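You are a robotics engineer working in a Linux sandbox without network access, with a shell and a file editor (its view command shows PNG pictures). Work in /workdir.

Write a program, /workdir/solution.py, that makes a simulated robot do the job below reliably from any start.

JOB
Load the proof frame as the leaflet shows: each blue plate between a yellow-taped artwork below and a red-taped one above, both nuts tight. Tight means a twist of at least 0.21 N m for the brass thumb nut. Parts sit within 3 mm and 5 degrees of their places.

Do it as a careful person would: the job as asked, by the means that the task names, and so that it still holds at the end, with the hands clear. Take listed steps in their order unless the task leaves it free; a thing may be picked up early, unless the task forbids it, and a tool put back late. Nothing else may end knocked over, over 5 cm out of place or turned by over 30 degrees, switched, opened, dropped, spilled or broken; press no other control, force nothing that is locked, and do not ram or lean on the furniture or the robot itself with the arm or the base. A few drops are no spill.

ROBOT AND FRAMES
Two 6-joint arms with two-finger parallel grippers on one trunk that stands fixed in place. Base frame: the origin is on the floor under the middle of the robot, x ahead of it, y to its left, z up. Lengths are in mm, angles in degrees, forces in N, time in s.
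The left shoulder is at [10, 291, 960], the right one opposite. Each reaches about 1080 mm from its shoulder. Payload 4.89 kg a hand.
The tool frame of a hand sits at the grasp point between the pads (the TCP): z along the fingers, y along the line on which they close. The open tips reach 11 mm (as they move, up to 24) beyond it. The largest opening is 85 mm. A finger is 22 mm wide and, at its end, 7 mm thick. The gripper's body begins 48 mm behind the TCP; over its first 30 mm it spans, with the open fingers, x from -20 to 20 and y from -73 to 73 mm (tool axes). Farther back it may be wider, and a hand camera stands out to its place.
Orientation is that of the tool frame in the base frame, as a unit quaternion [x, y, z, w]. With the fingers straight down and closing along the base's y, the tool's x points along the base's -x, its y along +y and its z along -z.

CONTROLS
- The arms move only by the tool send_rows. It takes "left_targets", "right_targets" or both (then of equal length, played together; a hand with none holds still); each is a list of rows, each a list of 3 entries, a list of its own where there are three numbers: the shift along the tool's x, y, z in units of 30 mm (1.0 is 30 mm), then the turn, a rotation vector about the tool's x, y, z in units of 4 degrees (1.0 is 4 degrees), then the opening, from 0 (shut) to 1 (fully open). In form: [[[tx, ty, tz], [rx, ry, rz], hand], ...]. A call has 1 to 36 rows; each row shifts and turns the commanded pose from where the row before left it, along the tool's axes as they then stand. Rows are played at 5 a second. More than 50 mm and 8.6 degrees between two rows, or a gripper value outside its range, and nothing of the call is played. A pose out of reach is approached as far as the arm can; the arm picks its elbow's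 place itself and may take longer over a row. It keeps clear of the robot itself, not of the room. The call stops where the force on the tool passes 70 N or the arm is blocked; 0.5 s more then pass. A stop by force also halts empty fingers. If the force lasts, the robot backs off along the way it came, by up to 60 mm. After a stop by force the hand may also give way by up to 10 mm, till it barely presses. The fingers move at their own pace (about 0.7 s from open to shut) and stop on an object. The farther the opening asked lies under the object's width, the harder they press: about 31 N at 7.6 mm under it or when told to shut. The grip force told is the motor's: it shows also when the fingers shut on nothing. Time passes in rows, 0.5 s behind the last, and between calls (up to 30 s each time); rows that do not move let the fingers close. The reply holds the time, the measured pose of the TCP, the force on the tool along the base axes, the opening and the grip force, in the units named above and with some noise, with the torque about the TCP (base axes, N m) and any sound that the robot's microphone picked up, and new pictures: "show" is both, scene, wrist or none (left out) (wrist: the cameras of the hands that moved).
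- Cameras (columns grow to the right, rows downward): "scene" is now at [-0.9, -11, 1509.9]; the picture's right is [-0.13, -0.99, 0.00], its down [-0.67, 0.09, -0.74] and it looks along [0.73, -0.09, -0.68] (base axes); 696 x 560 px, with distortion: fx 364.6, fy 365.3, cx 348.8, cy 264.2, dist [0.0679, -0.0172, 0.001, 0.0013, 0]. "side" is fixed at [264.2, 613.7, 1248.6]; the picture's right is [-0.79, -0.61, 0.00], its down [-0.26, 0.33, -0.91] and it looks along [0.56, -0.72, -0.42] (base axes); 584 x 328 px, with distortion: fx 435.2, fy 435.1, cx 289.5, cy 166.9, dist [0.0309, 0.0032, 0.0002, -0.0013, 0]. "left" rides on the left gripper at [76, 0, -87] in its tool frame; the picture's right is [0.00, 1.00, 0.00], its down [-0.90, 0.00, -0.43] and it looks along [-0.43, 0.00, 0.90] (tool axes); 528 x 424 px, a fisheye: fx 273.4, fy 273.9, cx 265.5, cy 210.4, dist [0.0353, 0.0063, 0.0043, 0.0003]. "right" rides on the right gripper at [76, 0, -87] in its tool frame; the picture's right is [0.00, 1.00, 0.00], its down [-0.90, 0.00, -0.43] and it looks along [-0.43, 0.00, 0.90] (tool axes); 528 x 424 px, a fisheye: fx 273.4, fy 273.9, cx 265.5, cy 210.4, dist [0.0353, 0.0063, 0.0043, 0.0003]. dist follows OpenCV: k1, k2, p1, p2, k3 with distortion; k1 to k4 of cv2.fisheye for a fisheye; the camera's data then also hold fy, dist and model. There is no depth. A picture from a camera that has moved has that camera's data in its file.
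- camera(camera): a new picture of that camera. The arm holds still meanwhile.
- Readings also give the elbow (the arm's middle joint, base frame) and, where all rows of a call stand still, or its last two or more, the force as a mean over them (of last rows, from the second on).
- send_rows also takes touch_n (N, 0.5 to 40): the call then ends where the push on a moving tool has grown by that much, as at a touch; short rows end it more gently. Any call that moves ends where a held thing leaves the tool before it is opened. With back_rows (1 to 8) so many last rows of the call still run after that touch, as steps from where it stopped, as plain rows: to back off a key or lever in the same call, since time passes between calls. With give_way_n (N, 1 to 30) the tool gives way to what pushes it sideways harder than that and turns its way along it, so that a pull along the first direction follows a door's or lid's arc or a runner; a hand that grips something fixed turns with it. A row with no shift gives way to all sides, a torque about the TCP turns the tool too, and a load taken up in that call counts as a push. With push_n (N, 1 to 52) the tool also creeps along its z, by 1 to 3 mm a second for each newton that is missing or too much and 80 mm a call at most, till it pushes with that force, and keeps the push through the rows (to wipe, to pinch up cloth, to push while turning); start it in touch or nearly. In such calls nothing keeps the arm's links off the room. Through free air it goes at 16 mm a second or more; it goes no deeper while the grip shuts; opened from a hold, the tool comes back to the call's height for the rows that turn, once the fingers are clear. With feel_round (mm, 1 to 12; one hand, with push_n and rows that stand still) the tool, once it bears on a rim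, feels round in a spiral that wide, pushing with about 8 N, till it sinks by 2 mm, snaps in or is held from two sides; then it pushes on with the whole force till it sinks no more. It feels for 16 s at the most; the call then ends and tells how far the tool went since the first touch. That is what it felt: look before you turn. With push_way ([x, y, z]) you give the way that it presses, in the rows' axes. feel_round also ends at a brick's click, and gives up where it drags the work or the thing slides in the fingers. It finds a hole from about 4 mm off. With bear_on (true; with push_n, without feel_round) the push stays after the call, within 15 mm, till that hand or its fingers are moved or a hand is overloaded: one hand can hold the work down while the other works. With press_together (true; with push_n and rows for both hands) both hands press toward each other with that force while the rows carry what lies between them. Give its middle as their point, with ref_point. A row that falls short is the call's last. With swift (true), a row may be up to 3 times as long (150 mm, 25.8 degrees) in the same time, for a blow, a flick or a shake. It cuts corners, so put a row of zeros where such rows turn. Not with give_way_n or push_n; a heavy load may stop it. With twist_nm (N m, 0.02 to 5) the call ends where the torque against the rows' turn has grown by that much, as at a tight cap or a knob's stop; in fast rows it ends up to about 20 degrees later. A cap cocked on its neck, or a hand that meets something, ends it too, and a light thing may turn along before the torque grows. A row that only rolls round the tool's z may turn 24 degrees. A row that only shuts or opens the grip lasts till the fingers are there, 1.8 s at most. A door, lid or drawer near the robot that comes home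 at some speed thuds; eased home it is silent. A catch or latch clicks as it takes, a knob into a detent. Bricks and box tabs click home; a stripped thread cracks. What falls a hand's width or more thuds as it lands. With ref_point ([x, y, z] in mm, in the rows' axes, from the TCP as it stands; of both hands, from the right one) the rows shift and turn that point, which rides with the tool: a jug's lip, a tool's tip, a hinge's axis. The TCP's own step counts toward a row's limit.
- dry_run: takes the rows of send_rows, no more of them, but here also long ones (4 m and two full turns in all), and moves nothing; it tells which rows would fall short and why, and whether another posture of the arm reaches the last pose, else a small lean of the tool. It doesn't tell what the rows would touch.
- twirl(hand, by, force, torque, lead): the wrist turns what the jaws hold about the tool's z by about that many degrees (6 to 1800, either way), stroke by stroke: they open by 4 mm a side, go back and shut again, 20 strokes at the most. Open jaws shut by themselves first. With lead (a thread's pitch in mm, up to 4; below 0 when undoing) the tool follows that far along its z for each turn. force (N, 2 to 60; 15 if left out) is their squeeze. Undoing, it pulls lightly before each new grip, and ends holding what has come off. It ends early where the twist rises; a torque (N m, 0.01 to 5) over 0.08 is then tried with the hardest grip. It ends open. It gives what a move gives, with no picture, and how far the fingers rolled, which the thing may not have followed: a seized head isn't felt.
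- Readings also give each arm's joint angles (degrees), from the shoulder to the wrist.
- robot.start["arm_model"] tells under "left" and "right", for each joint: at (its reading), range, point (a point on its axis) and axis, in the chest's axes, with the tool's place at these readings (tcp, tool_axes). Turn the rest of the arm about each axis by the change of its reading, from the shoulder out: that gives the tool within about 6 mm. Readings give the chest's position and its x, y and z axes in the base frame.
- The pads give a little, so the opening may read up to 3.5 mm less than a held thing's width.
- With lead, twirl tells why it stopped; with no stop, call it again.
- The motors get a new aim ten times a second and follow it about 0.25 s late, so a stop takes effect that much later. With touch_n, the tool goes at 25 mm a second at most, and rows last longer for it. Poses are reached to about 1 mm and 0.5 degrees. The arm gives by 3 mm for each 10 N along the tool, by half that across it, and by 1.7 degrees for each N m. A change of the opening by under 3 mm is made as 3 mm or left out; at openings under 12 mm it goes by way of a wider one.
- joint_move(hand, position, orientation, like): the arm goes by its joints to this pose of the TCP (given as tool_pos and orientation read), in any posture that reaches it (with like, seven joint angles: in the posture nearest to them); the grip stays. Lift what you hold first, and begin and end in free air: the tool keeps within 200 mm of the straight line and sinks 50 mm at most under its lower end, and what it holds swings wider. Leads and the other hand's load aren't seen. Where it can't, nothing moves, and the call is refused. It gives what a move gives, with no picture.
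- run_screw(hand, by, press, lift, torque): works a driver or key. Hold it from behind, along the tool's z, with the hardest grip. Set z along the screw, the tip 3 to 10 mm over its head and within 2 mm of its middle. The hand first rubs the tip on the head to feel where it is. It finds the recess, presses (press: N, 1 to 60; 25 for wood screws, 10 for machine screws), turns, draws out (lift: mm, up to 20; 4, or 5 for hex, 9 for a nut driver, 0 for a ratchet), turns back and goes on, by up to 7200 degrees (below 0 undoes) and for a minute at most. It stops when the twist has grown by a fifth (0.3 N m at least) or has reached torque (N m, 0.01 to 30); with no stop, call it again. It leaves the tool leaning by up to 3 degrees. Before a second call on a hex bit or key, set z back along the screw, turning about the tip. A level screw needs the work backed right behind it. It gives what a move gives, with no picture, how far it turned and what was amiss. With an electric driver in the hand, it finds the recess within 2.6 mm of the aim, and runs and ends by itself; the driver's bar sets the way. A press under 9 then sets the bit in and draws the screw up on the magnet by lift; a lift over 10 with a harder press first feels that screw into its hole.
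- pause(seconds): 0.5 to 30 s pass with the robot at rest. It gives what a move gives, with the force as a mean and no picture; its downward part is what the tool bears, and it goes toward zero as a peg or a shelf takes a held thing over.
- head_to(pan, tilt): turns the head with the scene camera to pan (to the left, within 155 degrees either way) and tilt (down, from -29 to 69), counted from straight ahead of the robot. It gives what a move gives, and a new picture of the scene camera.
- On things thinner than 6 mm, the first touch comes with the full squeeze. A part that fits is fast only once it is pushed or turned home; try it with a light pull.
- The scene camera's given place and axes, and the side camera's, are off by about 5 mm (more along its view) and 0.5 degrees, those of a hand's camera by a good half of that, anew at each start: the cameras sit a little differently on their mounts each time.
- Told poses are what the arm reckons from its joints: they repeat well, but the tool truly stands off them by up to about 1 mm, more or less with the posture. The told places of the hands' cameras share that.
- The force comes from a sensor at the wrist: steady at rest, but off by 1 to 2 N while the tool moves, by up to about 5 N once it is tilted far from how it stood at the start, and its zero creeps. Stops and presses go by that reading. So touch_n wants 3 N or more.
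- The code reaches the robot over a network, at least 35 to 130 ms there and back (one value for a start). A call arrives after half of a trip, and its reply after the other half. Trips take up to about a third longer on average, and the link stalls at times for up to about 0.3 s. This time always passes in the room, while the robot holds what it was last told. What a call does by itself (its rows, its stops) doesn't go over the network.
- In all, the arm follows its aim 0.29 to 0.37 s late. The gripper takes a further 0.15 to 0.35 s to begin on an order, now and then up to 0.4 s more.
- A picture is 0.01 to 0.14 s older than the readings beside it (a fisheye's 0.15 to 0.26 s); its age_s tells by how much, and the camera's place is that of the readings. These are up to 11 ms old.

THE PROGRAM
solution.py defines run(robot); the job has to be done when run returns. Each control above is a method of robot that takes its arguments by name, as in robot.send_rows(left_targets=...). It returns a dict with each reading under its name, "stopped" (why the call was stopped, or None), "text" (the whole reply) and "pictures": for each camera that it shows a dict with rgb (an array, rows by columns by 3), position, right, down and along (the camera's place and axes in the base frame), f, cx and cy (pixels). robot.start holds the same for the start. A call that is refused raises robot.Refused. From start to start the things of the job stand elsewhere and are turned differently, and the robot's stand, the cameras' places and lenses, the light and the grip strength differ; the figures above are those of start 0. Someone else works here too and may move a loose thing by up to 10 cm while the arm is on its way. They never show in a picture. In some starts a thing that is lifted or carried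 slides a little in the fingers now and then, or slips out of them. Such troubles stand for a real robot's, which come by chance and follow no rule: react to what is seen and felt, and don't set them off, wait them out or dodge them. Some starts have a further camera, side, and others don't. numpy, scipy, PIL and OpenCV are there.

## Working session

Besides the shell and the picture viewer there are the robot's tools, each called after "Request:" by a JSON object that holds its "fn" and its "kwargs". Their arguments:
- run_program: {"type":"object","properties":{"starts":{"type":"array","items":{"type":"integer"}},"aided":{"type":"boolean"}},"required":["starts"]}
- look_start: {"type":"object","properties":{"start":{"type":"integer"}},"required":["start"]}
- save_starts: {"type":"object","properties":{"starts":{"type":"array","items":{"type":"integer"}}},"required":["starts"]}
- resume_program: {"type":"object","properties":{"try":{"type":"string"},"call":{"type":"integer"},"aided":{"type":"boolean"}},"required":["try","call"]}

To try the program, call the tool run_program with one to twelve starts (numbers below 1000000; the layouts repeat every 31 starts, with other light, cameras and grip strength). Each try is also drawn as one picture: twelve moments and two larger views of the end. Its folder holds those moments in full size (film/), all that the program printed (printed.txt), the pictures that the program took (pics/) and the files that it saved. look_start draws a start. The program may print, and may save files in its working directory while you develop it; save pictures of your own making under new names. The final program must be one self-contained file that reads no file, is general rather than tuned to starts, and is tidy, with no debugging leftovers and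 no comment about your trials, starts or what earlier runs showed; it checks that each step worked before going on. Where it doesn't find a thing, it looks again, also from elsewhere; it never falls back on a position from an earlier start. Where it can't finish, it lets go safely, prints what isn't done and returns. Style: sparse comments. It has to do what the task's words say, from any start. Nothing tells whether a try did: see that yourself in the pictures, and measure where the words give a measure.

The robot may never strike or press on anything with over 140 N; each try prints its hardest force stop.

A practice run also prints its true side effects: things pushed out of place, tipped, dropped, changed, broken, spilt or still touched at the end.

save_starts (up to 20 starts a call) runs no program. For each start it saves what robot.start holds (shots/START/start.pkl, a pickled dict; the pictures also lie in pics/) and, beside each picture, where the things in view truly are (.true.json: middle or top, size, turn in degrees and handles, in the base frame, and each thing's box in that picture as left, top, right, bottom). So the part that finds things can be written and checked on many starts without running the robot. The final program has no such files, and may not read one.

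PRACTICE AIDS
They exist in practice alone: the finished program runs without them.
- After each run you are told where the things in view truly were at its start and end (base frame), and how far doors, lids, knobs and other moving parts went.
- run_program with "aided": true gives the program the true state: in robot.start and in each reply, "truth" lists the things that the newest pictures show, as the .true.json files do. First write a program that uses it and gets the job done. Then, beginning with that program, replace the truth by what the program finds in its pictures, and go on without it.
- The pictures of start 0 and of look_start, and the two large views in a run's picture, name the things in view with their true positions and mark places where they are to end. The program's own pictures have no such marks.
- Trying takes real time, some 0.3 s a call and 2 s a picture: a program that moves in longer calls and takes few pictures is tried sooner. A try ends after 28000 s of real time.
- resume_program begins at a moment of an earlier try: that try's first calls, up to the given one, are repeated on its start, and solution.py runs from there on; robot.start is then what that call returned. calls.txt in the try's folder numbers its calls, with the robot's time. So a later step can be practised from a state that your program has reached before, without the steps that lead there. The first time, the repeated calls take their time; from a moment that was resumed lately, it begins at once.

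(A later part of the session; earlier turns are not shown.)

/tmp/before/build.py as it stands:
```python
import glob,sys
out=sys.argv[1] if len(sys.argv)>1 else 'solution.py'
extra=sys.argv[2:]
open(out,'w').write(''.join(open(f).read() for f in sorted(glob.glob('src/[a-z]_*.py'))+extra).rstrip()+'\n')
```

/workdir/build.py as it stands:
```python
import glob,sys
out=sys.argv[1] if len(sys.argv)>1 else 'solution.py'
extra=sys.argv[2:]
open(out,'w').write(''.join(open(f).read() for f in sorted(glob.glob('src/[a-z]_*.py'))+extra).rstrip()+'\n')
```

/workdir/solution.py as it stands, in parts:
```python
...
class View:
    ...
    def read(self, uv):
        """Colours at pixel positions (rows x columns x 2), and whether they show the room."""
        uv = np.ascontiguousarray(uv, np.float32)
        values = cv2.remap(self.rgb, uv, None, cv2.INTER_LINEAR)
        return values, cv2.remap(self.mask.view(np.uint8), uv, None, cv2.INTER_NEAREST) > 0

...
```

```bash
cd /workdir && sed -n 421,900p src/g_job.py
```

```text
            across = (grasp.goal - tool)[:3, 3] @ grasp.goal[:3, 1] * grasp.goal[:3, 1]
            shares = np.repeat(np.linspace(0, 1, 8), 2)
            arm.play([shifted(arm.aim, s * (across + 12 * UP)) for s in shares], 16 + 60 * shares)
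        self.release()
        thing.T = grasp.goal

    def insert(self, seat, grasp):
        """Lowers the held thing into its seat. False if it does not go in."""
        arm, kind = self.arm, self.arm.held.kind
        seat = inverse(self.base.T) @ grasp.goal

        def goal():
            return self.base.T @ seat @ arm.hold

        def height():
            return (arm.T - goal())[2, 3]

        self.travel(raised(goal(), CLEAR_LIFT))
        for spiral in (3.5, 6, 10):
            # The lid hides the base, which was measured just before.
            if not self.check_base([self.check_hold()]) and kind != 'lid':
                self.find_base()
                self.travel(raised(goal(), CLEAR_LIFT))
            if not self.to_seat(arm.held, seat, hands=[arm.hand], holding=True):
                return False
            self.follow(raised(goal(), 29), rest=2)
            arm.feel(raised(goal(), -3), 4.5, 2)
            if height() > (ENGAGED[kind] if kind in LAYERS else 2):
                arm.press(9, feel_round=spiral)
            if height() < ENGAGED[kind] and arm.keeps_hold():
                return True
            self.follow(raised(arm.aim, CLEAR_LIFT - height()))
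            self.follow(raised(goal(), CLEAR_LIFT), rest=2)
        return False

    def shows_seated(self, view, thing, seat):
        """Whether a picture shows a part down in its seat."""
        kind, place = thing.kind, self.base.T @ seat
        if kind == 'pin':
            return is_filled(view, raised(place, 16))
        T, share = fit([view], place, OUTLINE['lid'], (0, 1, 2, 4, 5)) if kind == 'lid' else refit([view], kind, place)
        if share < .5:
            return False
        thing.T, error = T, inverse(place) @ T
        ends = apply(error, [(x * SIZE[kind][0], 0, 0) for x in (-.43, .43)])
        # The lid's dark ends hardly show against the base, but it only comes down with the studs in its holes.
        return norm(error[:2, 3]) < (9 if kind == 'lid' else 2.5) and ends[:, 2].max() < 5.5

    def seat_views(self, kind, seat):
        p = apply(self.base.T, seat[:3, 3])
        if kind == 'lid':
            return (self.look_from(p + offset) for offset in ((-50, 0, 155), (-80, 0, 140), (-20, 0, 170)))
        return (self.look_from(p + 105 * UP, yaw, most_lean=30) for yaw in (0, -60, 60))

    def lies_right(self, thing, seat):
        """Looks at a part that has just been let go, from several sides if need be."""
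        views = itertools.chain([] if thing.kind == 'lid' else [self.arm.look()], self.seat_views(thing.kind, seat))
        return any(self.shows_seated(view, thing, seat) for view in views)

    def fell_home(self, kind, seat):
        """Whether a part that was lost above its seat has dropped into it."""
        thing = Thing(kind, self.base.T @ seat)
        if norm((self.last_seen - thing.T[:3, 3])[:2]) > 12:
            return False
        return sum(self.shows_seated(view, thing, seat) for view in self.seat_views(kind, seat)) >= 2

    def open_seats(self, kind):
        filled = [seat for other, seat in self.seated if other == kind]
        return [seat for seat in SEATS[kind] if all(apart(seat, other) > 1 for other in filled)]

    def bring(self, kind):
        """Brings one part to its seat, or a step nearer to it."""
        seats = self.open_seats(kind)
        if len(self.known(kind)) < len(seats):
            for seat in seats:
                if self.fell_home(kind, seat):
                    self.seated.append((kind, seat))
                    return
            self.sweep(kind)
        end = max if self.arm.hand == 'left' else min
        # A fallen pin comes before those in the holder, unless there is no way to get at it yet.
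        first = [thing for thing in self.known(kind) if self.in_holder(thing) == self.stuck]
        thing = end(first or self.known(kind), key=lambda thing: thing.T[1, 3])
        seat = end(seats, key=lambda seat: (self.base.T @ seat)[1, 3])
        self.wanted, self.last_seen = thing, thing.T[:3, 3]
        for _ in range(3):
            grasp = self.approach(thing, seat)
            if grasp:
                break
            thing = self.in_the_way(thing, seat)
            seat = self.open_seats(thing.kind)[0]
        else:
            raise Trouble(f'there is no way to get at the {NAME[kind]}')
        self.take(thing, grasp)
        grasp = thing.kind == kind and self.to_seat(thing, seat, hands=[self.arm.hand], holding=True)
        if not grasp:
            self.set_aside(seat)
            return
        if not self.insert(seat, grasp):
            raise Trouble(f'the {NAME[kind]} does not go into its seat')
        self.release()
        if not self.lies_right(thing, seat):
            raise Trouble(f'the {NAME[kind]} is not in its seat')
        self.loose.remove(thing)
        self.seated.append((kind, seat))
        self.failed.clear()

    def recover(self):
        """Frees the hand after a trouble and looks round afresh."""
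        arm = self.arm
        if arm.keeps_hold():
            self.set_aside(self.open_seats(arm.held.kind)[0])
        else:
            if arm.held:
                self.last_seen = arm.carried()[:3, 3]
            arm.held = None
            if arm.asked < arm.opening - 2 or arm.opening < 5:
                arm.grip(arm.opening + 10, 5)
        self.find_base()
        self.scan(self.look_from(np.r_[self.last_seen[:2] + (-40, 0), arm.level + 210], most_lean=10), self.stage)

    def attempt(self, step, *arguments):
        """Runs a step. After a trouble it puts things in order for the next attempt, and returns False."""
        for action in [functools.partial(step, *arguments)] * (not self.arm.held) + [self.recover]:
            try:
                action()
                return action != self.recover
            except (Trouble, self.robot.Refused) as trouble:
                print(f'Trying again: {trouble}')
        return False

    def load(self):
        for self.stage in SEATS:
            self.last_seen = self.base.T[:3, 3] - (100, 0, 0)
            patience = len(SEATS[self.stage]) + PATIENCE
            while self.open_seats(self.stage):
                if patience <= 0:
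                    raise Trouble(f'a {NAME[self.stage]} would not go into its seat')
                patience -= 1 if self.attempt(self.bring, self.stage) else 2
        for _ in range(PATIENCE // 2):
            for seat in self.slack_nuts()[:1]:
                self.attempt(self.tighten, seat)

    def slack_nuts(self):
        slack = [seat for seat in SEATS['nut'] if all(apart(seat, other) > 1 for other in self.tight)]
        return sorted(slack, key=lambda seat: apart(self.base.T @ seat, self.arm.T))

    def left_to_do(self):
        parts = [f'{len(self.open_seats(kind))} x {NAME[kind]}' for kind in SEATS if self.open_seats(kind)]
        return parts + [f'tightening {len(self.slack_nuts())} x thumb nut'] * bool(self.slack_nuts())

    def nut_home(self, seat):
        return self.base.T @ flat(*seat[:2, 3], NUT_HOME)

    def over_nut(self, seat):
        """The hand, and its most upright pose, for turning a nut that is home."""
        p = apply(self.nut_home(seat), (0, 0, 4.5 + tip_length(SIZE['nut'][1])))
        for lean in range(12):
            for hand in self.hands():
                back = (SHOULDER[hand] - p)[:2]
                T = nudge(hand_pose(p - 18 * UP, 0, lean * back / norm(back)), [0, 0, -18, 0, 0, 0])
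                if spare_reach(hand, T, 20) > 3:
                    return hand, T
        raise Trouble('a stud is out of reach')

    def nut_gap(self, seat):
        """How far a nut is seen to stand above its home."""
        self.travel(raised(self.over_nut(seat)[1], 50), 44)
        view = self.arm.look()
        self.check_base([view])
        T, share = fit([view], raised(self.nut_home(seat), 4), OUTLINE['nut'], (2,))
        if share < .25:
            raise Trouble('a thumb nut is not seen on its stud')
        return np.clip((T - self.nut_home(seat))[2, 3], 0, 8)

    def tighten(self, seat):
        """Runs a nut down and proves its twist."""
        arm = self.use(self.over_nut(seat)[0])
        gap = self.nut_gap(seat)
        home = self.over_nut(seat)[1]
        self.follow(raised(home, gap + 20), rest=1)
        self.descend(raised(home, gap))
        for _ in range(6):
            arm.command('twirl', hand=arm.hand, by=1080, lead=1.25, torque=.2)
            arm.asked = arm.opening
            T = raised(home, max((arm.T - home)[2, 3], 0))
            if (arm.stopped or (T - home)[2, 3] < 1) and self.wrench(T, PROOF_TWIST):
                self.wrench(T, LAST_TWIST)
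                break
        else:
            raise Trouble('a thumb nut does not get tight')
        if self.nut_gap(seat) > 3:
            raise Trouble('a thumb nut has stuck above the lid')
        self.tight.append(seat)

    def wrench(self, T, twist):
        """Turns a nut slowly with the hardest grip. True if it bore the twist."""
        arm = self.arm
        arm.move(nudge(T, [0, 0, 0, 0, 0, -20]), rest=1)
        unloaded = arm.moment
        arm.grip(0, 6)
        if not arm.grips(SIZE['nut'][1]):
            raise Trouble('a thumb nut is not on its stud')
        twist += np.clip((arm.moment - unloaded) @ T[:3, 2], -.1, .1)
        slipped = arm.play([nudge(arm.aim, [0, 0, 0, 0, 0, 2 * k]) for k in range(1, 36)], twist_nm=float(twist))
        arm.grip(44, 5)
        return not slipped

    def clear(self):
        """Lets go of whatever is held and takes the hands away."""
        arm = self.arm
        with contextlib.suppress(Trouble, self.robot.Refused):
            if arm.held:
                self.set_aside(self.open_seats(arm.held.kind)[0])
        with contextlib.suppress(Trouble, self.robot.Refused):
            if arm.held:
                arm.feel(raised(arm.aim, arm.level - 5 - arm.lowest(arm.aim)))
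                self.release()
            self.travel(PARKED[arm.hand], 85)


def run(robot):
    job = Job(robot)
    try:
        job.survey()
        job.load()
    except (Trouble, robot.Refused) as trouble:
        print(f'Stopped: {trouble}')
    job.clear()
    to_do = job.left_to_do()
    print('Not done: ' + ', '.join(to_do) if to_do else 'The frame is loaded and both nuts are tight.')
```

```bash
cd /workdir && python build.py solution.py && diff solution.py old/solution_clean_083.py; awk 'length>120' solution.py | wc -l; python -m pyflakes solution.py 2>&1 | head; python -c "import ast;ast.parse(open('solution.py').read())"; cp solution.py old/solution_clean_084.py; cp -r src old/src_v14
```

```text
275c275
<     views, slack = [copy.copy(v) for v in views], np.array([4, 4, 3, .4, .4, .4, 30, 30, 2, 15])
---
>     slack = np.array([4, 4, 3, .4, .4, .4, 30, 30, 2, 15])
1342,1353c1342,1349
<             finds = find(views[0], 'base', BENCH, self.base.T[:2, 3], 40 + 50 * attempt, 2, .1, 3.)
<             fits = [calibrate(views, arm.mount, T @ flat(0, 0, 0, yaw), OUTLINE['base'])
<                     for T in [self.base.T] + [T for T, _ in finds[:2]] for yaw in (0, 180)]
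<             mount, T, share = max(fits, key=lambda f: f[2])
<             if share > .8 - .1 * attempt:
<                 arm.mount, arm.level = mount, T[2, 3]
<                 self.relevel()
<                 self.base.T = T
<                 for view in views[:2]:
<                     view.T = view.tool @ mount
<                     self.lookouts.append((arm.hand, view))
<                 return
---
>             for T, _ in find(views[0], 'base', BENCH, self.base.T[:2, 3], 40 + 50 * attempt, 2, .4, 3.)[:1]:
>                 mount, T, share = calibrate(views, arm.mount, T, OUTLINE['base'])
>                 if share > .7 - .1 * attempt:
>                     arm.mount, arm.level = mount, T[2, 3]
>                     self.relevel()
>                     self.base.T = T
>                     self.lookouts += [(arm.hand, view) for view in views[:2]]
>                     return
0
python3.13: No module named pyflakes
```

Request:
{"fn": "run_program", "kwargs": {"starts": [362,373,376,378,380,383,385,387,389,392,393,395]}}

```text
start 362: the program ran to its end; ended at 1134 s after 383 calls; force stops 0; side effects: none; picture: runs/084_start362/film.png
truly, at the start (base frame, mm): proof frame base middle [813.0, -284.0, 771.0], turned -83.0 degrees; yellow-taped lower artwork middle [705.0, 85.0, 755.0], turned -90.0 degrees; red-taped upper artwork middle [929.0, 70.0, 755.0], turned -84.0 degrees; small blue test plate middle [789.0, 27.0, 752.0], turned -97.0 degrees; register pin middle [700.0, -73.0, 757.0], turned -90.0 degrees; register pin middle [700.0, -118.0, 757.0], turned -90.0 degrees; yellow-taped lower artwork middle [905.0, -585.0, 755.0], turned -90.0 degrees; red-taped upper artwork middle [823.0, -600.0, 755.0], turned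 -91.0 degrees; small blue test plate middle [696.0, -600.0, 754.0], turned -92.0 degrees; register pin middle [700.0, -163.0, 757.0], turned -90.0 degrees; register pin middle [700.0, -208.0, 757.0], turned -90.0 degrees; orange light meter middle [672.0, -451.0, 750.0], turned 60.0 degrees; clear pressure lid middle [940.0, -250.0, 758.0], turned -90.0 degrees; brass thumb nut middle [704.0, -332.0, 747.0], turned -60.0 degrees; brass thumb nut middle [650.0, -378.0, 747.0], turned -96.0 degrees
truly, at the end (base frame, mm): proof frame base middle [813.0, -284.0, 771.0], turned -83.0 degrees; yellow-taped lower artwork middle [802.0, -189.0, 770.0], turned -84.0 degrees; red-taped upper artwork middle [802.0, -190.0, 774.0], turned -83.0 degrees; small blue test plate middle [802.0, -190.0, 772.0], turned -83.0 degrees; register pin middle [810.0, -128.0, 770.0], turned -158.0 degrees; register pin middle [825.0, -249.0, 770.0], turned -38.0 degrees; yellow-taped lower artwork middle [824.0, -378.0, 770.0], turned -83.0 degrees; red-taped upper artwork middle [824.0, -379.0, 774.0], turned -83.0 degrees; small blue test plate middle [824.0, -378.0, 772.0], turned -83.0 degrees; register pin middle [833.0, -316.0, 770.0], turned -128.0 degrees; register pin middle [847.0, -437.0, 770.0], turned -9.0 degrees; orange light meter middle [813.0, -284.0, 763.0], turned -24.0 degrees; clear pressure lid middle [813.0, -284.0, 780.0], turned -83.0 degrees; brass thumb nut middle [792.0, -103.0, 792.0], turned -67.0 degrees; brass thumb nut middle [834.0, -465.0, 792.0], turned -104.0 degrees; red mesh tin middle [755.0, 590.0, 749.0], turned -90.0 degrees
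Trying again: the register pin does not go into its seat
The frame is loaded and both nuts are tight.

start 373: the program ran to its end; ended at 1086 s after 367 calls; force stops 0; side effects: none; picture: runs/084_start373/film.png
truly, at the start (base frame, mm): proof frame base middle [811.0, -115.0, 771.0], turned 88.0 degrees; yellow-taped lower artwork middle [672.0, 204.0, 755.0], turned -87.0 degrees; red-taped upper artwork middle [905.0, 185.0, 755.0], turned -90.0 degrees; small blue test plate middle [813.0, 206.0, 754.0], turned -90.0 degrees; register pin middle [700.0, 27.0, 757.0], turned -90.0 degrees; register pin middle [700.0, -18.0, 757.0], turned -90.0 degrees; yellow-taped lower artwork middle [894.0, -501.0, 755.0], turned -85.0 degrees; red-taped upper artwork middle [805.0, -485.0, 755.0], turned -90.0 degrees; small blue test plate middle [725.0, -466.0, 754.0], turned -92.0 degrees; register pin middle [700.0, -63.0, 757.0], turned -90.0 degrees; register pin middle [700.0, -108.0, 757.0], turned -90.0 degrees; orange light meter middle [649.0, -81.0, 750.0], turned -91.0 degrees; clear pressure lid middle [940.0, -150.0, 758.0], turned -90.0 degrees; brass thumb nut middle [674.0, -280.0, 747.0], turned -61.0 degrees; brass thumb nut middle [708.0, -357.0, 747.0], turned -88.0 degrees
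truly, at the end (base frame, mm): proof frame base middle [811.0, -115.0, 771.0], turned 88.0 degrees; yellow-taped lower artwork middle [815.0, -20.0, 770.0], turned 88.0 degrees; red-taped upper artwork middle [814.0, -20.0, 774.0], turned 88.0 degrees; small blue test plate middle [814.0, -20.0, 772.0], turned 88.0 degrees; register pin middle [801.0, 42.0, 770.0], turned -2.0 degrees; register pin middle [796.0, -80.0, 770.0], turned -137.0 degrees; yellow-taped lower artwork middle [807.0, -210.0, 770.0], turned 88.0 degrees; red-taped upper artwork middle [807.0, -209.0, 774.0], turned 88.0 degrees; small blue test plate middle [807.0, -210.0, 772.0], turned 88.0 degrees; register pin middle [794.0, -148.0, 770.0], turned -47.0 degrees; register pin middle [789.0, -270.0, 770.0], turned -167.0 degrees; orange light meter middle [811.0, -115.0, 763.0], turned -11.0 degrees; clear pressure lid middle [812.0, -114.0, 780.0], turned 88.0 degrees; brass thumb nut middle [818.0, 67.0, 792.0], turned -72.0 degrees; brass thumb nut middle [804.0, -296.0, 792.0], turned -91.0 degrees; red mesh tin middle [755.0, 690.0, 749.0], turned -90.0 degrees
Trying again: the grip missed the thumb nut
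The frame is loaded and both nuts are tight.

start 376: the program ran to its end; ended at 1114 s after 379 calls; force stops 0; side effects: none; picture: runs/084_start376/film.png
truly, at the start (base frame, mm): proof frame base middle [814.0, -143.0, 771.0], turned -85.0 degrees; yellow-taped lower artwork middle [709.0, 174.0, 755.0], turned -90.0 degrees; red-taped upper artwork middle [1005.0, 149.0, 741.0], turned -105.0 degrees; small blue test plate middle [792.0, 202.0, 754.0], turned -93.0 degrees; register pin middle [700.0, 27.0, 757.0], turned -90.0 degrees; register pin middle [700.0, -18.0, 757.0], turned -90.0 degrees; yellow-taped lower artwork middle [905.0, -485.0, 755.0], turned -90.0 degrees; red-taped upper artwork middle [790.0, -505.0, 755.0], turned -88.0 degrees; small blue test plate middle [683.0, -499.0, 754.0], turned -89.0 degrees; register pin middle [700.0, -63.0, 757.0], turned -90.0 degrees; register pin middle [700.0, -108.0, 757.0], turned -90.0 degrees; orange light meter middle [665.0, -157.0, 750.0], turned -125.0 degrees; clear pressure lid middle [940.0, -150.0, 758.0], turned -90.0 degrees; brass thumb nut middle [664.0, -221.0, 747.0], turned -79.0 degrees; brass thumb nut middle [658.0, -302.0, 747.0], turned -96.0 degrees
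truly, at the end (base frame, mm): proof frame base middle [814.0, -143.0, 771.0], turned -85.0 degrees; yellow-taped lower artwork middle [806.0, -48.0, 770.0], turned -85.0 degrees; red-taped upper artwork middle [806.0, -49.0, 774.0], turned -85.0 degrees; small blue test plate middle [806.0, -49.0, 772.0], turned -85.0 degrees; register pin middle [817.0, 14.0, 770.0], turned -160.0 degrees; register pin middle [827.0, -108.0, 770.0], turned -40.0 degrees; yellow-taped lower artwork middle [823.0, -237.0, 770.0], turned -85.0 degrees; red-taped upper artwork middle [823.0, -238.0, 774.0], turned -85.0 degrees; small blue test plate middle [823.0, -237.0, 772.0], turned -85.0 degrees; register pin middle [833.0, -176.0, 770.0], turned -130.0 degrees; register pin middle [843.0, -297.0, 770.0], turned 166.0 degrees; orange light meter middle [814.0, -143.0, 763.0], turned 149.0 degrees; clear pressure lid middle [815.0, -142.0, 780.0], turned -85.0 degrees; brass thumb nut middle [799.0, 38.0, 792.0], turned -85.0 degrees; brass thumb nut middle [829.0, -324.0, 792.0], turned -103.0 degrees; red mesh tin middle [755.0, 690.0, 749.0], turned -90.0 degrees
Trying again: the red-taped artwork slipped out
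The frame is loaded and both nuts are tight.

start 378: the program ran to its end; ended at 1090 s after 357 calls; force stops 0; side effects: none; picture: runs/084_start378/film.png
truly, at the start (base frame, mm): proof frame base middle [868.0, -230.0, 771.0], turned -91.0 degrees; yellow-taped lower artwork middle [744.0, 150.0, 755.0], turned -95.0 degrees; red-taped upper artwork middle [955.0, 135.0, 755.0], turned -90.0 degrees; small blue test plate middle [845.0, 75.0, 752.0], turned -95.0 degrees; register pin middle [750.0, -23.0, 757.0], turned -90.0 degrees; register pin middle [750.0, -68.0, 757.0], turned -90.0 degrees; yellow-taped lower artwork middle [955.0, -535.0, 755.0], turned -90.0 degrees; red-taped upper artwork middle [880.0, -555.0, 755.0], turned -92.0 degrees; small blue test plate middle [740.0, -551.0, 754.0], turned -92.0 degrees; register pin middle [750.0, -113.0, 757.0], turned -90.0 degrees; register pin middle [750.0, -158.0, 757.0], turned -90.0 degrees; orange light meter middle [769.0, -235.0, 750.0], turned -79.0 degrees; clear pressure lid middle [990.0, -200.0, 758.0], turned -90.0 degrees; brass thumb nut middle [772.0, -300.0, 747.0], turned 63.0 degrees; brass thumb nut middle [725.0, -380.0, 747.0], turned 154.0 degrees
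truly, at the end (base frame, mm): proof frame base middle [866.0, -230.0, 771.0], turned -91.0 degrees; yellow-taped lower artwork middle [868.0, -135.0, 770.0], turned -91.0 degrees; red-taped upper artwork middle [867.0, -135.0, 774.0], turned -91.0 degrees; small blue test plate middle [867.0, -135.0, 772.0], turned -91.0 degrees; register pin middle [885.0, -75.0, 770.0], turned -166.0 degrees; register pin middle [882.0, -196.0, 770.0], turned -46.0 degrees; yellow-taped lower artwork middle [865.0, -325.0, 770.0], turned -91.0 degrees; red-taped upper artwork middle [864.0, -326.0, 774.0], turned -91.0 degrees; small blue test plate middle [865.0, -325.0, 772.0], turned -91.0 degrees; register pin middle [882.0, -264.0, 770.0], turned -136.0 degrees; register pin middle [879.0, -387.0, 770.0], turned 177.0 degrees; orange light meter middle [867.0, -230.0, 763.0], turned 10.0 degrees; clear pressure lid middle [865.0, -229.0, 780.0], turned -91.0 degrees; brass thumb nut middle [869.0, -48.0, 792.0], turned 50.0 degrees; brass thumb nut middle [863.0, -412.0, 792.0], turned 141.0 degrees
The frame is loaded and both nuts are tight.

start 380: the program ran to its end; ended at 1119 s after 376 calls; force stops 0; side effects: none; picture: runs/084_start380/film.png
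truly, at the start (base frame, mm): proof frame base middle [820.0, -142.0, 771.0], turned -92.0 degrees; yellow-taped lower artwork middle [695.0, 204.0, 755.0], turned -94.0 degrees; red-taped upper artwork middle [1017.0, 163.0, 741.0], turned -95.0 degrees; small blue test plate middle [829.0, 151.0, 754.0], turned -90.0 degrees; register pin middle [700.0, 27.0, 757.0], turned -90.0 degrees; register pin middle [700.0, -18.0, 757.0], turned -90.0 degrees; yellow-taped lower artwork middle [929.0, -501.0, 755.0], turned -87.0 degrees; red-taped upper artwork middle [813.0, -464.0, 755.0], turned -88.0 degrees; small blue test plate middle [696.0, -465.0, 754.0], turned -91.0 degrees; register pin middle [700.0, -63.0, 757.0], turned -90.0 degrees; register pin middle [700.0, -108.0, 757.0], turned -90.0 degrees; orange light meter middle [700.0, 72.0, 750.0], turned -20.0 degrees; clear pressure lid middle [940.0, -150.0, 758.0], turned -90.0 degrees; brass thumb nut middle [681.0, -168.0, 747.0], turned 124.0 degrees; brass thumb nut middle [713.0, -360.0, 747.0], turned -24.0 degrees
truly, at the end (base frame, mm): proof frame base middle [820.0, -142.0, 771.0], turned -92.0 degrees; yellow-taped lower artwork middle [822.0, -46.0, 770.0], turned -92.0 degrees; red-taped upper artwork middle [822.0, -46.0, 774.0], turned -92.0 degrees; small blue test plate middle [822.0, -47.0, 772.0], turned -92.0 degrees; register pin middle [840.0, 14.0, 770.0], turned -2.0 degrees; register pin middle [837.0, -108.0, 770.0], turned -47.0 degrees; yellow-taped lower artwork middle [816.0, -237.0, 770.0], turned -92.0 degrees; red-taped upper artwork middle [817.0, -237.0, 774.0], turned -92.0 degrees; small blue test plate middle [817.0, -237.0, 772.0], turned -92.0 degrees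; register pin middle [834.0, -176.0, 770.0], turned -137.0 degrees; register pin middle [831.0, -298.0, 770.0], turned 178.0 degrees; orange light meter middle [820.0, -141.0, 763.0], turned 22.0 degrees; clear pressure lid middle [820.0, -141.0, 780.0], turned -92.0 degrees; brass thumb nut middle [825.0, 40.0, 792.0], turned 109.0 degrees; brass thumb nut middle [814.0, -324.0, 792.0], turned -35.0 degrees; red mesh tin middle [755.0, 690.0, 749.0], turned -90.0 degrees
Trying again: the lid slipped out
The frame is loaded and both nuts are tight.

start 383: the program ran to its end; ended at 1457 s after 499 calls; force stops 0; side effects: none; picture: runs/084_start383/film.png
truly, at the start (base frame, mm): proof frame base middle [821.0, -279.0, 771.0], turned -94.0 degrees; yellow-taped lower artwork middle [745.0, 67.0, 755.0], turned -88.0 degrees; red-taped upper artwork middle [991.0, 59.0, 741.0], turned -92.0 degrees; small blue test plate middle [820.0, 70.0, 754.0], turned -88.0 degrees; register pin middle [700.0, -73.0, 757.0], turned -90.0 degrees; register pin middle [700.0, -118.0, 757.0], turned -90.0 degrees; yellow-taped lower artwork middle [976.0, -563.0, 741.0], turned -90.0 degrees; red-taped upper artwork middle [860.0, -600.0, 755.0], turned -91.0 degrees; small blue test plate middle [673.0, -561.0, 754.0], turned -101.0 degrees; register pin middle [700.0, -163.0, 757.0], turned -90.0 degrees; register pin middle [700.0, -208.0, 757.0], turned -90.0 degrees; orange light meter middle [647.0, -332.0, 750.0], turned -5.0 degrees; clear pressure lid middle [940.0, -250.0, 758.0], turned -90.0 degrees; brass thumb nut middle [712.0, -330.0, 747.0], turned -94.0 degrees; brass thumb nut middle [668.0, -412.0, 747.0], turned 158.0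 degrees
truly, at the end (base frame, mm): proof frame base middle [821.0, -279.0, 771.0], turned -94.0 degrees; yellow-taped lower artwork middle [828.0, -185.0, 770.0], turned -94.0 degrees; red-taped upper artwork middle [829.0, -184.0, 774.0], turned -95.0 degrees; small blue test plate middle [829.0, -184.0, 772.0], turned -95.0 degrees; register pin middle [927.0, -167.0, 744.0], turned 172.0 degrees; register pin middle [839.0, -247.0, 770.0], turned -48.0 degrees; yellow-taped lower artwork middle [814.0, -374.0, 770.0], turned -95.0 degrees; red-taped upper artwork middle [814.0, -373.0, 774.0], turned -94.0 degrees; small blue test plate middle [814.0, -374.0, 772.0], turned -94.0 degrees; register pin middle [834.0, -314.0, 770.0], turned -139.0 degrees; register pin middle [826.0, -436.0, 770.0], turned 176.0 degrees; orange light meter middle [820.0, -279.0, 763.0], turned 80.0 degrees; clear pressure lid middle [822.0, -279.0, 780.0], turned -94.0 degrees; brass thumb nut middle [835.0, -98.0, 792.0], turned -113.0 degrees; brass thumb nut middle [808.0, -461.0, 792.0], turned 142.0 degrees; red mesh tin middle [755.0, 590.0, 749.0], turned -90.0 degrees
Trying again: the right arm stopped in row 24 (right hand): the held thing left the tool; the commanded pose is now the measured one
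Trying again: the right arm stopped in row 2 (right hand): the held thing left the tool; the commanded pose is now the measured one
Trying again: the right arm stopped in row 2 (right hand): the held thing left the tool; the commanded pose is now the measured one
Trying again: the right arm stopped in row 3 (right hand): the held thing left the tool; the commanded pose is now the measured one
Trying again: the grip missed the thumb nut
The frame is loaded and both nuts are tight.

start 385: the program ran to its end; ended at 1027 s after 349 calls; force stops 0; side effects: none; picture: runs/084_start385/film.png
truly, at the start (base frame, mm): proof frame base middle [823.0, -138.0, 771.0], turned -92.0 degrees; yellow-taped lower artwork middle [689.0, 206.0, 755.0], turned -89.0 degrees; red-taped upper artwork middle [893.0, 164.0, 755.0], turned -89.0 degrees; small blue test plate middle [811.0, 168.0, 754.0], turned -90.0 degrees; register pin middle [700.0, 27.0, 757.0], turned -90.0 degrees; register pin middle [700.0, -18.0, 757.0], turned -90.0 degrees; yellow-taped lower artwork middle [926.0, -503.0, 755.0], turned -92.0 degrees; red-taped upper artwork middle [821.0, -497.0, 755.0], turned -90.0 degrees; small blue test plate middle [691.0, -505.0, 754.0], turned -81.0 degrees; register pin middle [700.0, -63.0, 757.0], turned -90.0 degrees; register pin middle [700.0, -108.0, 757.0], turned -90.0 degrees; orange light meter middle [657.0, -237.0, 750.0], turned -58.0 degrees; clear pressure lid middle [940.0, -150.0, 758.0], turned -90.0 degrees; brass thumb nut middle [701.0, -163.0, 747.0], turned -46.0 degrees; brass thumb nut middle [726.0, -380.0, 747.0], turned -96.0 degrees
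truly, at the end (base frame, mm): proof frame base middle [823.0, -138.0, 771.0], turned -92.0 degrees; yellow-taped lower artwork middle [827.0, -43.0, 770.0], turned -92.0 degrees; red-taped upper artwork middle [827.0, -43.0, 774.0], turned -92.0 degrees; small blue test plate middle [828.0, -43.0, 772.0], turned -92.0 degrees; register pin middle [846.0, 17.0, 770.0], turned -167.0 degrees; register pin middle [841.0, -105.0, 770.0], turned -47.0 degrees; yellow-taped lower artwork middle [819.0, -233.0, 770.0], turned -92.0 degrees; red-taped upper artwork middle [819.0, -232.0, 774.0], turned -92.0 degrees; small blue test plate middle [819.0, -233.0, 772.0], turned -92.0 degrees; register pin middle [838.0, -172.0, 770.0], turned -137.0 degrees; register pin middle [833.0, -294.0, 770.0], turned 178.0 degrees; orange light meter middle [823.0, -138.0, 763.0], turned 30.0 degrees; clear pressure lid middle [824.0, -138.0, 780.0], turned -92.0 degrees; brass thumb nut middle [830.0, 44.0, 792.0], turned -61.0 degrees; brass thumb nut middle [816.0, -320.0, 792.0], turned -115.0 degrees; red mesh tin middle [755.0, 690.0, 749.0], turned -90.0 degrees
The frame is loaded and both nuts are tight.

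start 387: the program ran to its end; ended at 1615 s after 492 calls; force stops 0; side effects: none; picture: runs/084_start387/film.png
truly, at the start (base frame, mm): proof frame base middle [816.0, -275.0, 771.0], turned 93.0 degrees; yellow-taped lower artwork middle [726.0, 70.0, 755.0], turned -87.0 degrees; red-taped upper artwork middle [1001.0, 101.0, 741.0], turned -93.0 degrees; small blue test plate middle [818.0, 69.0, 754.0], turned -92.0 degrees; register pin middle [700.0, -73.0, 757.0], turned -90.0 degrees; register pin middle [700.0, -118.0, 757.0], turned -90.0 degrees; yellow-taped lower artwork middle [1023.0, -567.0, 741.0], turned -72.0 degrees; red-taped upper artwork middle [792.0, -569.0, 755.0], turned -93.0 degrees; small blue test plate middle [689.0, -573.0, 754.0], turned -87.0 degrees; register pin middle [700.0, -163.0, 757.0], turned -90.0 degrees; register pin middle [700.0, -208.0, 757.0], turned -90.0 degrees; orange light meter middle [669.0, -258.0, 750.0], turned -91.0 degrees; clear pressure lid middle [940.0, -250.0, 758.0], turned -90.0 degrees; brass thumb nut middle [687.0, -310.0, 747.0], turned -50.0 degrees; brass thumb nut middle [671.0, -373.0, 747.0], turned -72.0 degrees
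truly, at the end (base frame, mm): proof frame base middle [847.0, -280.0, 771.0], turned 87.0 degrees; yellow-taped lower artwork middle [852.0, -185.0, 770.0], turned 87.0 degrees; red-taped upper artwork middle [852.0, -185.0, 774.0], turned 87.0 degrees; small blue test plate middle [852.0, -185.0, 772.0], turned 87.0 degrees; register pin middle [839.0, -124.0, 770.0], turned -18.0 degrees; register pin middle [833.0, -246.0, 770.0], turned -138.0 degrees; yellow-taped lower artwork middle [844.0, -376.0, 770.0], turned 87.0 degrees; red-taped upper artwork middle [843.0, -376.0, 774.0], turned 87.0 degrees; small blue test plate middle [843.0, -376.0, 772.0], turned 87.0 degrees; register pin middle [830.0, -314.0, 770.0], turned -48.0 degrees; register pin middle [825.0, -436.0, 770.0], turned -167.0 degrees; orange light meter middle [929.0, -279.0, 753.0], turned 74.0 degrees; clear pressure lid middle [847.0, -280.0, 780.0], turned 87.0 degrees; brass thumb nut middle [856.0, -99.0, 792.0], turned -74.0 degrees; brass thumb nut middle [839.0, -462.0, 792.0], turned -88.0 degrees; red mesh tin middle [755.0, 590.0, 749.0], turned -90.0 degrees
Trying again: the right arm stopped in row 21 (right hand): the held thing left the tool; the commanded pose is now the measured one
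The frame is loaded and both nuts are tight.

start 389: the program ran to its end; ended at 1141 s after 374 calls; force stops 0; side effects: none; picture: runs/084_start389/film.png
truly, at the start (base frame, mm): proof frame base middle [835.0, -161.0, 771.0], turned -91.0 degrees; yellow-taped lower artwork middle [717.0, 205.0, 755.0], turned -89.0 degrees; red-taped upper artwork middle [922.0, 206.0, 755.0], turned -84.0 degrees; small blue test plate middle [804.0, 202.0, 754.0], turned -87.0 degrees; register pin middle [700.0, 27.0, 757.0], turned -90.0 degrees; register pin middle [700.0, -18.0, 757.0], turned -90.0 degrees; yellow-taped lower artwork middle [987.0, -491.0, 741.0], turned -105.0 degrees; red-taped upper artwork middle [840.0, -501.0, 755.0], turned -96.0 degrees; small blue test plate middle [718.0, -469.0, 754.0], turned -94.0 degrees; register pin middle [700.0, -63.0, 757.0], turned -90.0 degrees; register pin middle [700.0, -108.0, 757.0], turned -90.0 degrees; orange light meter middle [645.0, 30.0, 750.0], turned -79.0 degrees; clear pressure lid middle [940.0, -150.0, 758.0], turned -90.0 degrees; brass thumb nut middle [718.0, -210.0, 747.0], turned 40.0 degrees; brass thumb nut middle [670.0, -268.0, 747.0], turned 69.0 degrees
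truly, at the end (base frame, mm): proof frame base middle [835.0, -161.0, 771.0], turned -91.0 degrees; yellow-taped lower artwork middle [837.0, -66.0, 770.0], turned -91.0 degrees; red-taped upper artwork middle [838.0, -66.0, 774.0], turned -91.0 degrees; small blue test plate middle [838.0, -66.0, 772.0], turned -91.0 degrees; register pin middle [855.0, -5.0, 770.0], turned -1.0 degrees; register pin middle [852.0, -127.0, 770.0], turned -46.0 degrees; yellow-taped lower artwork middle [834.0, -256.0, 770.0], turned -91.0 degrees; red-taped upper artwork middle [834.0, -255.0, 774.0], turned -91.0 degrees; small blue test plate middle [834.0, -256.0, 772.0], turned -91.0 degrees; register pin middle [851.0, -195.0, 770.0], turned -136.0 degrees; register pin middle [848.0, -317.0, 770.0], turned 179.0 degrees; orange light meter middle [835.0, -161.0, 763.0], turned 11.0 degrees; clear pressure lid middle [836.0, -161.0, 780.0], turned -91.0 degrees; brass thumb nut middle [839.0, 21.0, 792.0], turned 26.0 degrees; brass thumb nut middle [832.0, -343.0, 792.0], turned 58.0 degrees; red mesh tin middle [755.0, 690.0, 749.0], turned -90.0 degrees
Trying again: the blue plate slipped out
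The frame is loaded and both nuts are tight.

start 392: the program ran to its end; ended at 1107 s after 371 calls; force stops 0; side effects: none; picture: runs/084_start392/film.png
truly, at the start (base frame, mm): proof frame base middle [837.0, -117.0, 771.0], turned -87.0 degrees; yellow-taped lower artwork middle [695.0, 203.0, 755.0], turned -97.0 degrees; red-taped upper artwork middle [1011.0, 189.0, 741.0], turned -96.0 degrees; small blue test plate middle [808.0, 200.0, 754.0], turned -92.0 degrees; register pin middle [700.0, 27.0, 757.0], turned -90.0 degrees; register pin middle [700.0, -18.0, 757.0], turned -90.0 degrees; yellow-taped lower artwork middle [955.0, -493.0, 752.0], turned -85.0 degrees; red-taped upper artwork middle [799.0, -498.0, 755.0], turned -88.0 degrees; small blue test plate middle [699.0, -472.0, 754.0], turned -90.0 degrees; register pin middle [700.0, -63.0, 757.0], turned -90.0 degrees; register pin middle [700.0, -108.0, 757.0], turned -90.0 degrees; orange light meter middle [656.0, -106.0, 750.0], turned 143.0 degrees; clear pressure lid middle [940.0, -150.0, 758.0], turned -90.0 degrees; brass thumb nut middle [728.0, -160.0, 747.0], turned -164.0 degrees; brass thumb nut middle [676.0, -217.0, 747.0], turned -68.0 degrees
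truly, at the end (base frame, mm): proof frame base middle [837.0, -117.0, 771.0], turned -87.0 degrees; yellow-taped lower artwork middle [833.0, -22.0, 770.0], turned -87.0 degrees; red-taped upper artwork middle [833.0, -22.0, 774.0], turned -87.0 degrees; small blue test plate middle [832.0, -22.0, 772.0], turned -87.0 degrees; register pin middle [845.0, 40.0, 770.0], turned -162.0 degrees; register pin middle [851.0, -82.0, 770.0], turned -42.0 degrees; yellow-taped lower artwork middle [842.0, -212.0, 770.0], turned -87.0 degrees; red-taped upper artwork middle [842.0, -212.0, 774.0], turned -87.0 degrees; small blue test plate middle [842.0, -211.0, 772.0], turned -87.0 degrees; register pin middle [855.0, -150.0, 770.0], turned -132.0 degrees; register pin middle [862.0, -272.0, 770.0], turned -12.0 degrees; orange light meter middle [837.0, -118.0, 763.0], turned 56.0 degrees; clear pressure lid middle [838.0, -117.0, 780.0], turned -87.0 degrees; brass thumb nut middle [828.0, 65.0, 792.0], turned -174.0 degrees; brass thumb nut middle [847.0, -299.0, 792.0], turned -82.0 degrees; red mesh tin middle [755.0, 690.0, 749.0], turned -90.0 degrees
The frame is loaded and both nuts are tight.

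start 393: the program ran to its end; ended at 1140 s after 383 calls; force stops 0; side effects: none; picture: runs/084_start393/film.png
truly, at the start (base frame, mm): proof frame base middle [813.0, -284.0, 771.0], turned -83.0 degrees; yellow-taped lower artwork middle [705.0, 85.0, 755.0], turned -90.0 degrees; red-taped upper artwork middle [929.0, 70.0, 755.0], turned -84.0 degrees; small blue test plate middle [789.0, 27.0, 752.0], turned -97.0 degrees; register pin middle [700.0, -73.0, 757.0], turned -90.0 degrees; register pin middle [700.0, -118.0, 757.0], turned -90.0 degrees; yellow-taped lower artwork middle [905.0, -585.0, 755.0], turned -90.0 degrees; red-taped upper artwork middle [823.0, -600.0, 755.0], turned -91.0 degrees; small blue test plate middle [696.0, -600.0, 754.0], turned -92.0 degrees; register pin middle [700.0, -163.0, 757.0], turned -90.0 degrees; register pin middle [700.0, -208.0, 757.0], turned -90.0 degrees; orange light meter middle [672.0, -451.0, 750.0], turned 60.0 degrees; clear pressure lid middle [940.0, -250.0, 758.0], turned -90.0 degrees; brass thumb nut middle [704.0, -332.0, 747.0], turned -60.0 degrees; brass thumb nut middle [650.0, -378.0, 747.0], turned -96.0 degrees
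truly, at the end (base frame, mm): proof frame base middle [813.0, -284.0, 771.0], turned -83.0 degrees; yellow-taped lower artwork middle [801.0, -190.0, 770.0], turned -83.0 degrees; red-taped upper artwork middle [801.0, -189.0, 774.0], turned -83.0 degrees; small blue test plate middle [801.0, -190.0, 772.0], turned -83.0 degrees; register pin middle [810.0, -128.0, 770.0], turned -173.0 degrees; register pin middle [825.0, -249.0, 770.0], turned -38.0 degrees; yellow-taped lower artwork middle [824.0, -378.0, 770.0], turned -83.0 degrees; red-taped upper artwork middle [824.0, -379.0, 774.0], turned -83.0 degrees; small blue test plate middle [824.0, -379.0, 772.0], turned -83.0 degrees; register pin middle [833.0, -316.0, 770.0], turned -128.0 degrees; register pin middle [847.0, -437.0, 770.0], turned -172.0 degrees; orange light meter middle [813.0, -284.0, 763.0], turned -24.0 degrees; clear pressure lid middle [813.0, -284.0, 780.0], turned -83.0 degrees; brass thumb nut middle [791.0, -104.0, 792.0], turned -66.0 degrees; brass thumb nut middle [834.0, -465.0, 792.0], turned -102.0 degrees; red mesh tin middle [755.0, 590.0, 749.0], turned -90.0 degrees
Trying again: something is in the way of the fingers
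Trying again: the left arm stopped in row 8 (left hand): the held thing left the tool; the commanded pose is now the measured one
The frame is loaded and both nuts are tight.

start 395: the program ran to its end; ended at 1184 s after 380 calls; force stops 0; side effects: none; picture: runs/084_start395/film.png
truly, at the start (base frame, mm): proof frame base middle [862.0, -118.0, 771.0], turned -88.0 degrees; yellow-taped lower artwork middle [755.0, 215.0, 755.0], turned -92.0 degrees; red-taped upper artwork middle [1051.0, 215.0, 741.0], turned -98.0 degrees; small blue test plate middle [856.0, 218.0, 754.0], turned -94.0 degrees; register pin middle [750.0, 77.0, 757.0], turned -90.0 degrees; register pin middle [750.0, 32.0, 757.0], turned -90.0 degrees; yellow-taped lower artwork middle [935.0, -418.0, 755.0], turned -96.0 degrees; red-taped upper artwork middle [852.0, -416.0, 755.0], turned -90.0 degrees; small blue test plate middle [776.0, -456.0, 754.0], turned -89.0 degrees; register pin middle [750.0, -13.0, 757.0], turned -90.0 degrees; register pin middle [750.0, -58.0, 757.0], turned -90.0 degrees; orange light meter middle [699.0, -318.0, 750.0], turned -50.0 degrees; clear pressure lid middle [990.0, -100.0, 758.0], turned -90.0 degrees; brass thumb nut middle [765.0, -106.0, 747.0], turned 10.0 degrees; brass thumb nut middle [712.0, -207.0, 747.0], turned -74.0 degrees
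truly, at the end (base frame, mm): proof frame base middle [862.0, -118.0, 771.0], turned -88.0 degrees; yellow-taped lower artwork middle [859.0, -24.0, 770.0], turned -88.0 degrees; red-taped upper artwork middle [858.0, -23.0, 774.0], turned -88.0 degrees; small blue test plate middle [859.0, -24.0, 772.0], turned -88.0 degrees; register pin middle [872.0, 38.0, 770.0], turned 2.0 degrees; register pin middle [876.0, -84.0, 770.0], turned -43.0 degrees; yellow-taped lower artwork middle [865.0, -213.0, 770.0], turned -88.0 degrees; red-taped upper artwork middle [864.0, -214.0, 774.0], turned -88.0 degrees; small blue test plate middle [864.0, -213.0, 772.0], turned -88.0 degrees; register pin middle [879.0, -152.0, 770.0], turned -133.0 degrees; register pin middle [883.0, -274.0, 770.0], turned -178.0 degrees; orange light meter middle [861.0, -119.0, 763.0], turned -137.0 degrees; clear pressure lid middle [862.0, -119.0, 780.0], turned -88.0 degrees; brass thumb nut middle [856.0, 64.0, 792.0], turned 30.0 degrees; brass thumb nut middle [867.0, -300.0, 792.0], turned -85.0 degrees
The frame is loaded and both nuts are tight.
```

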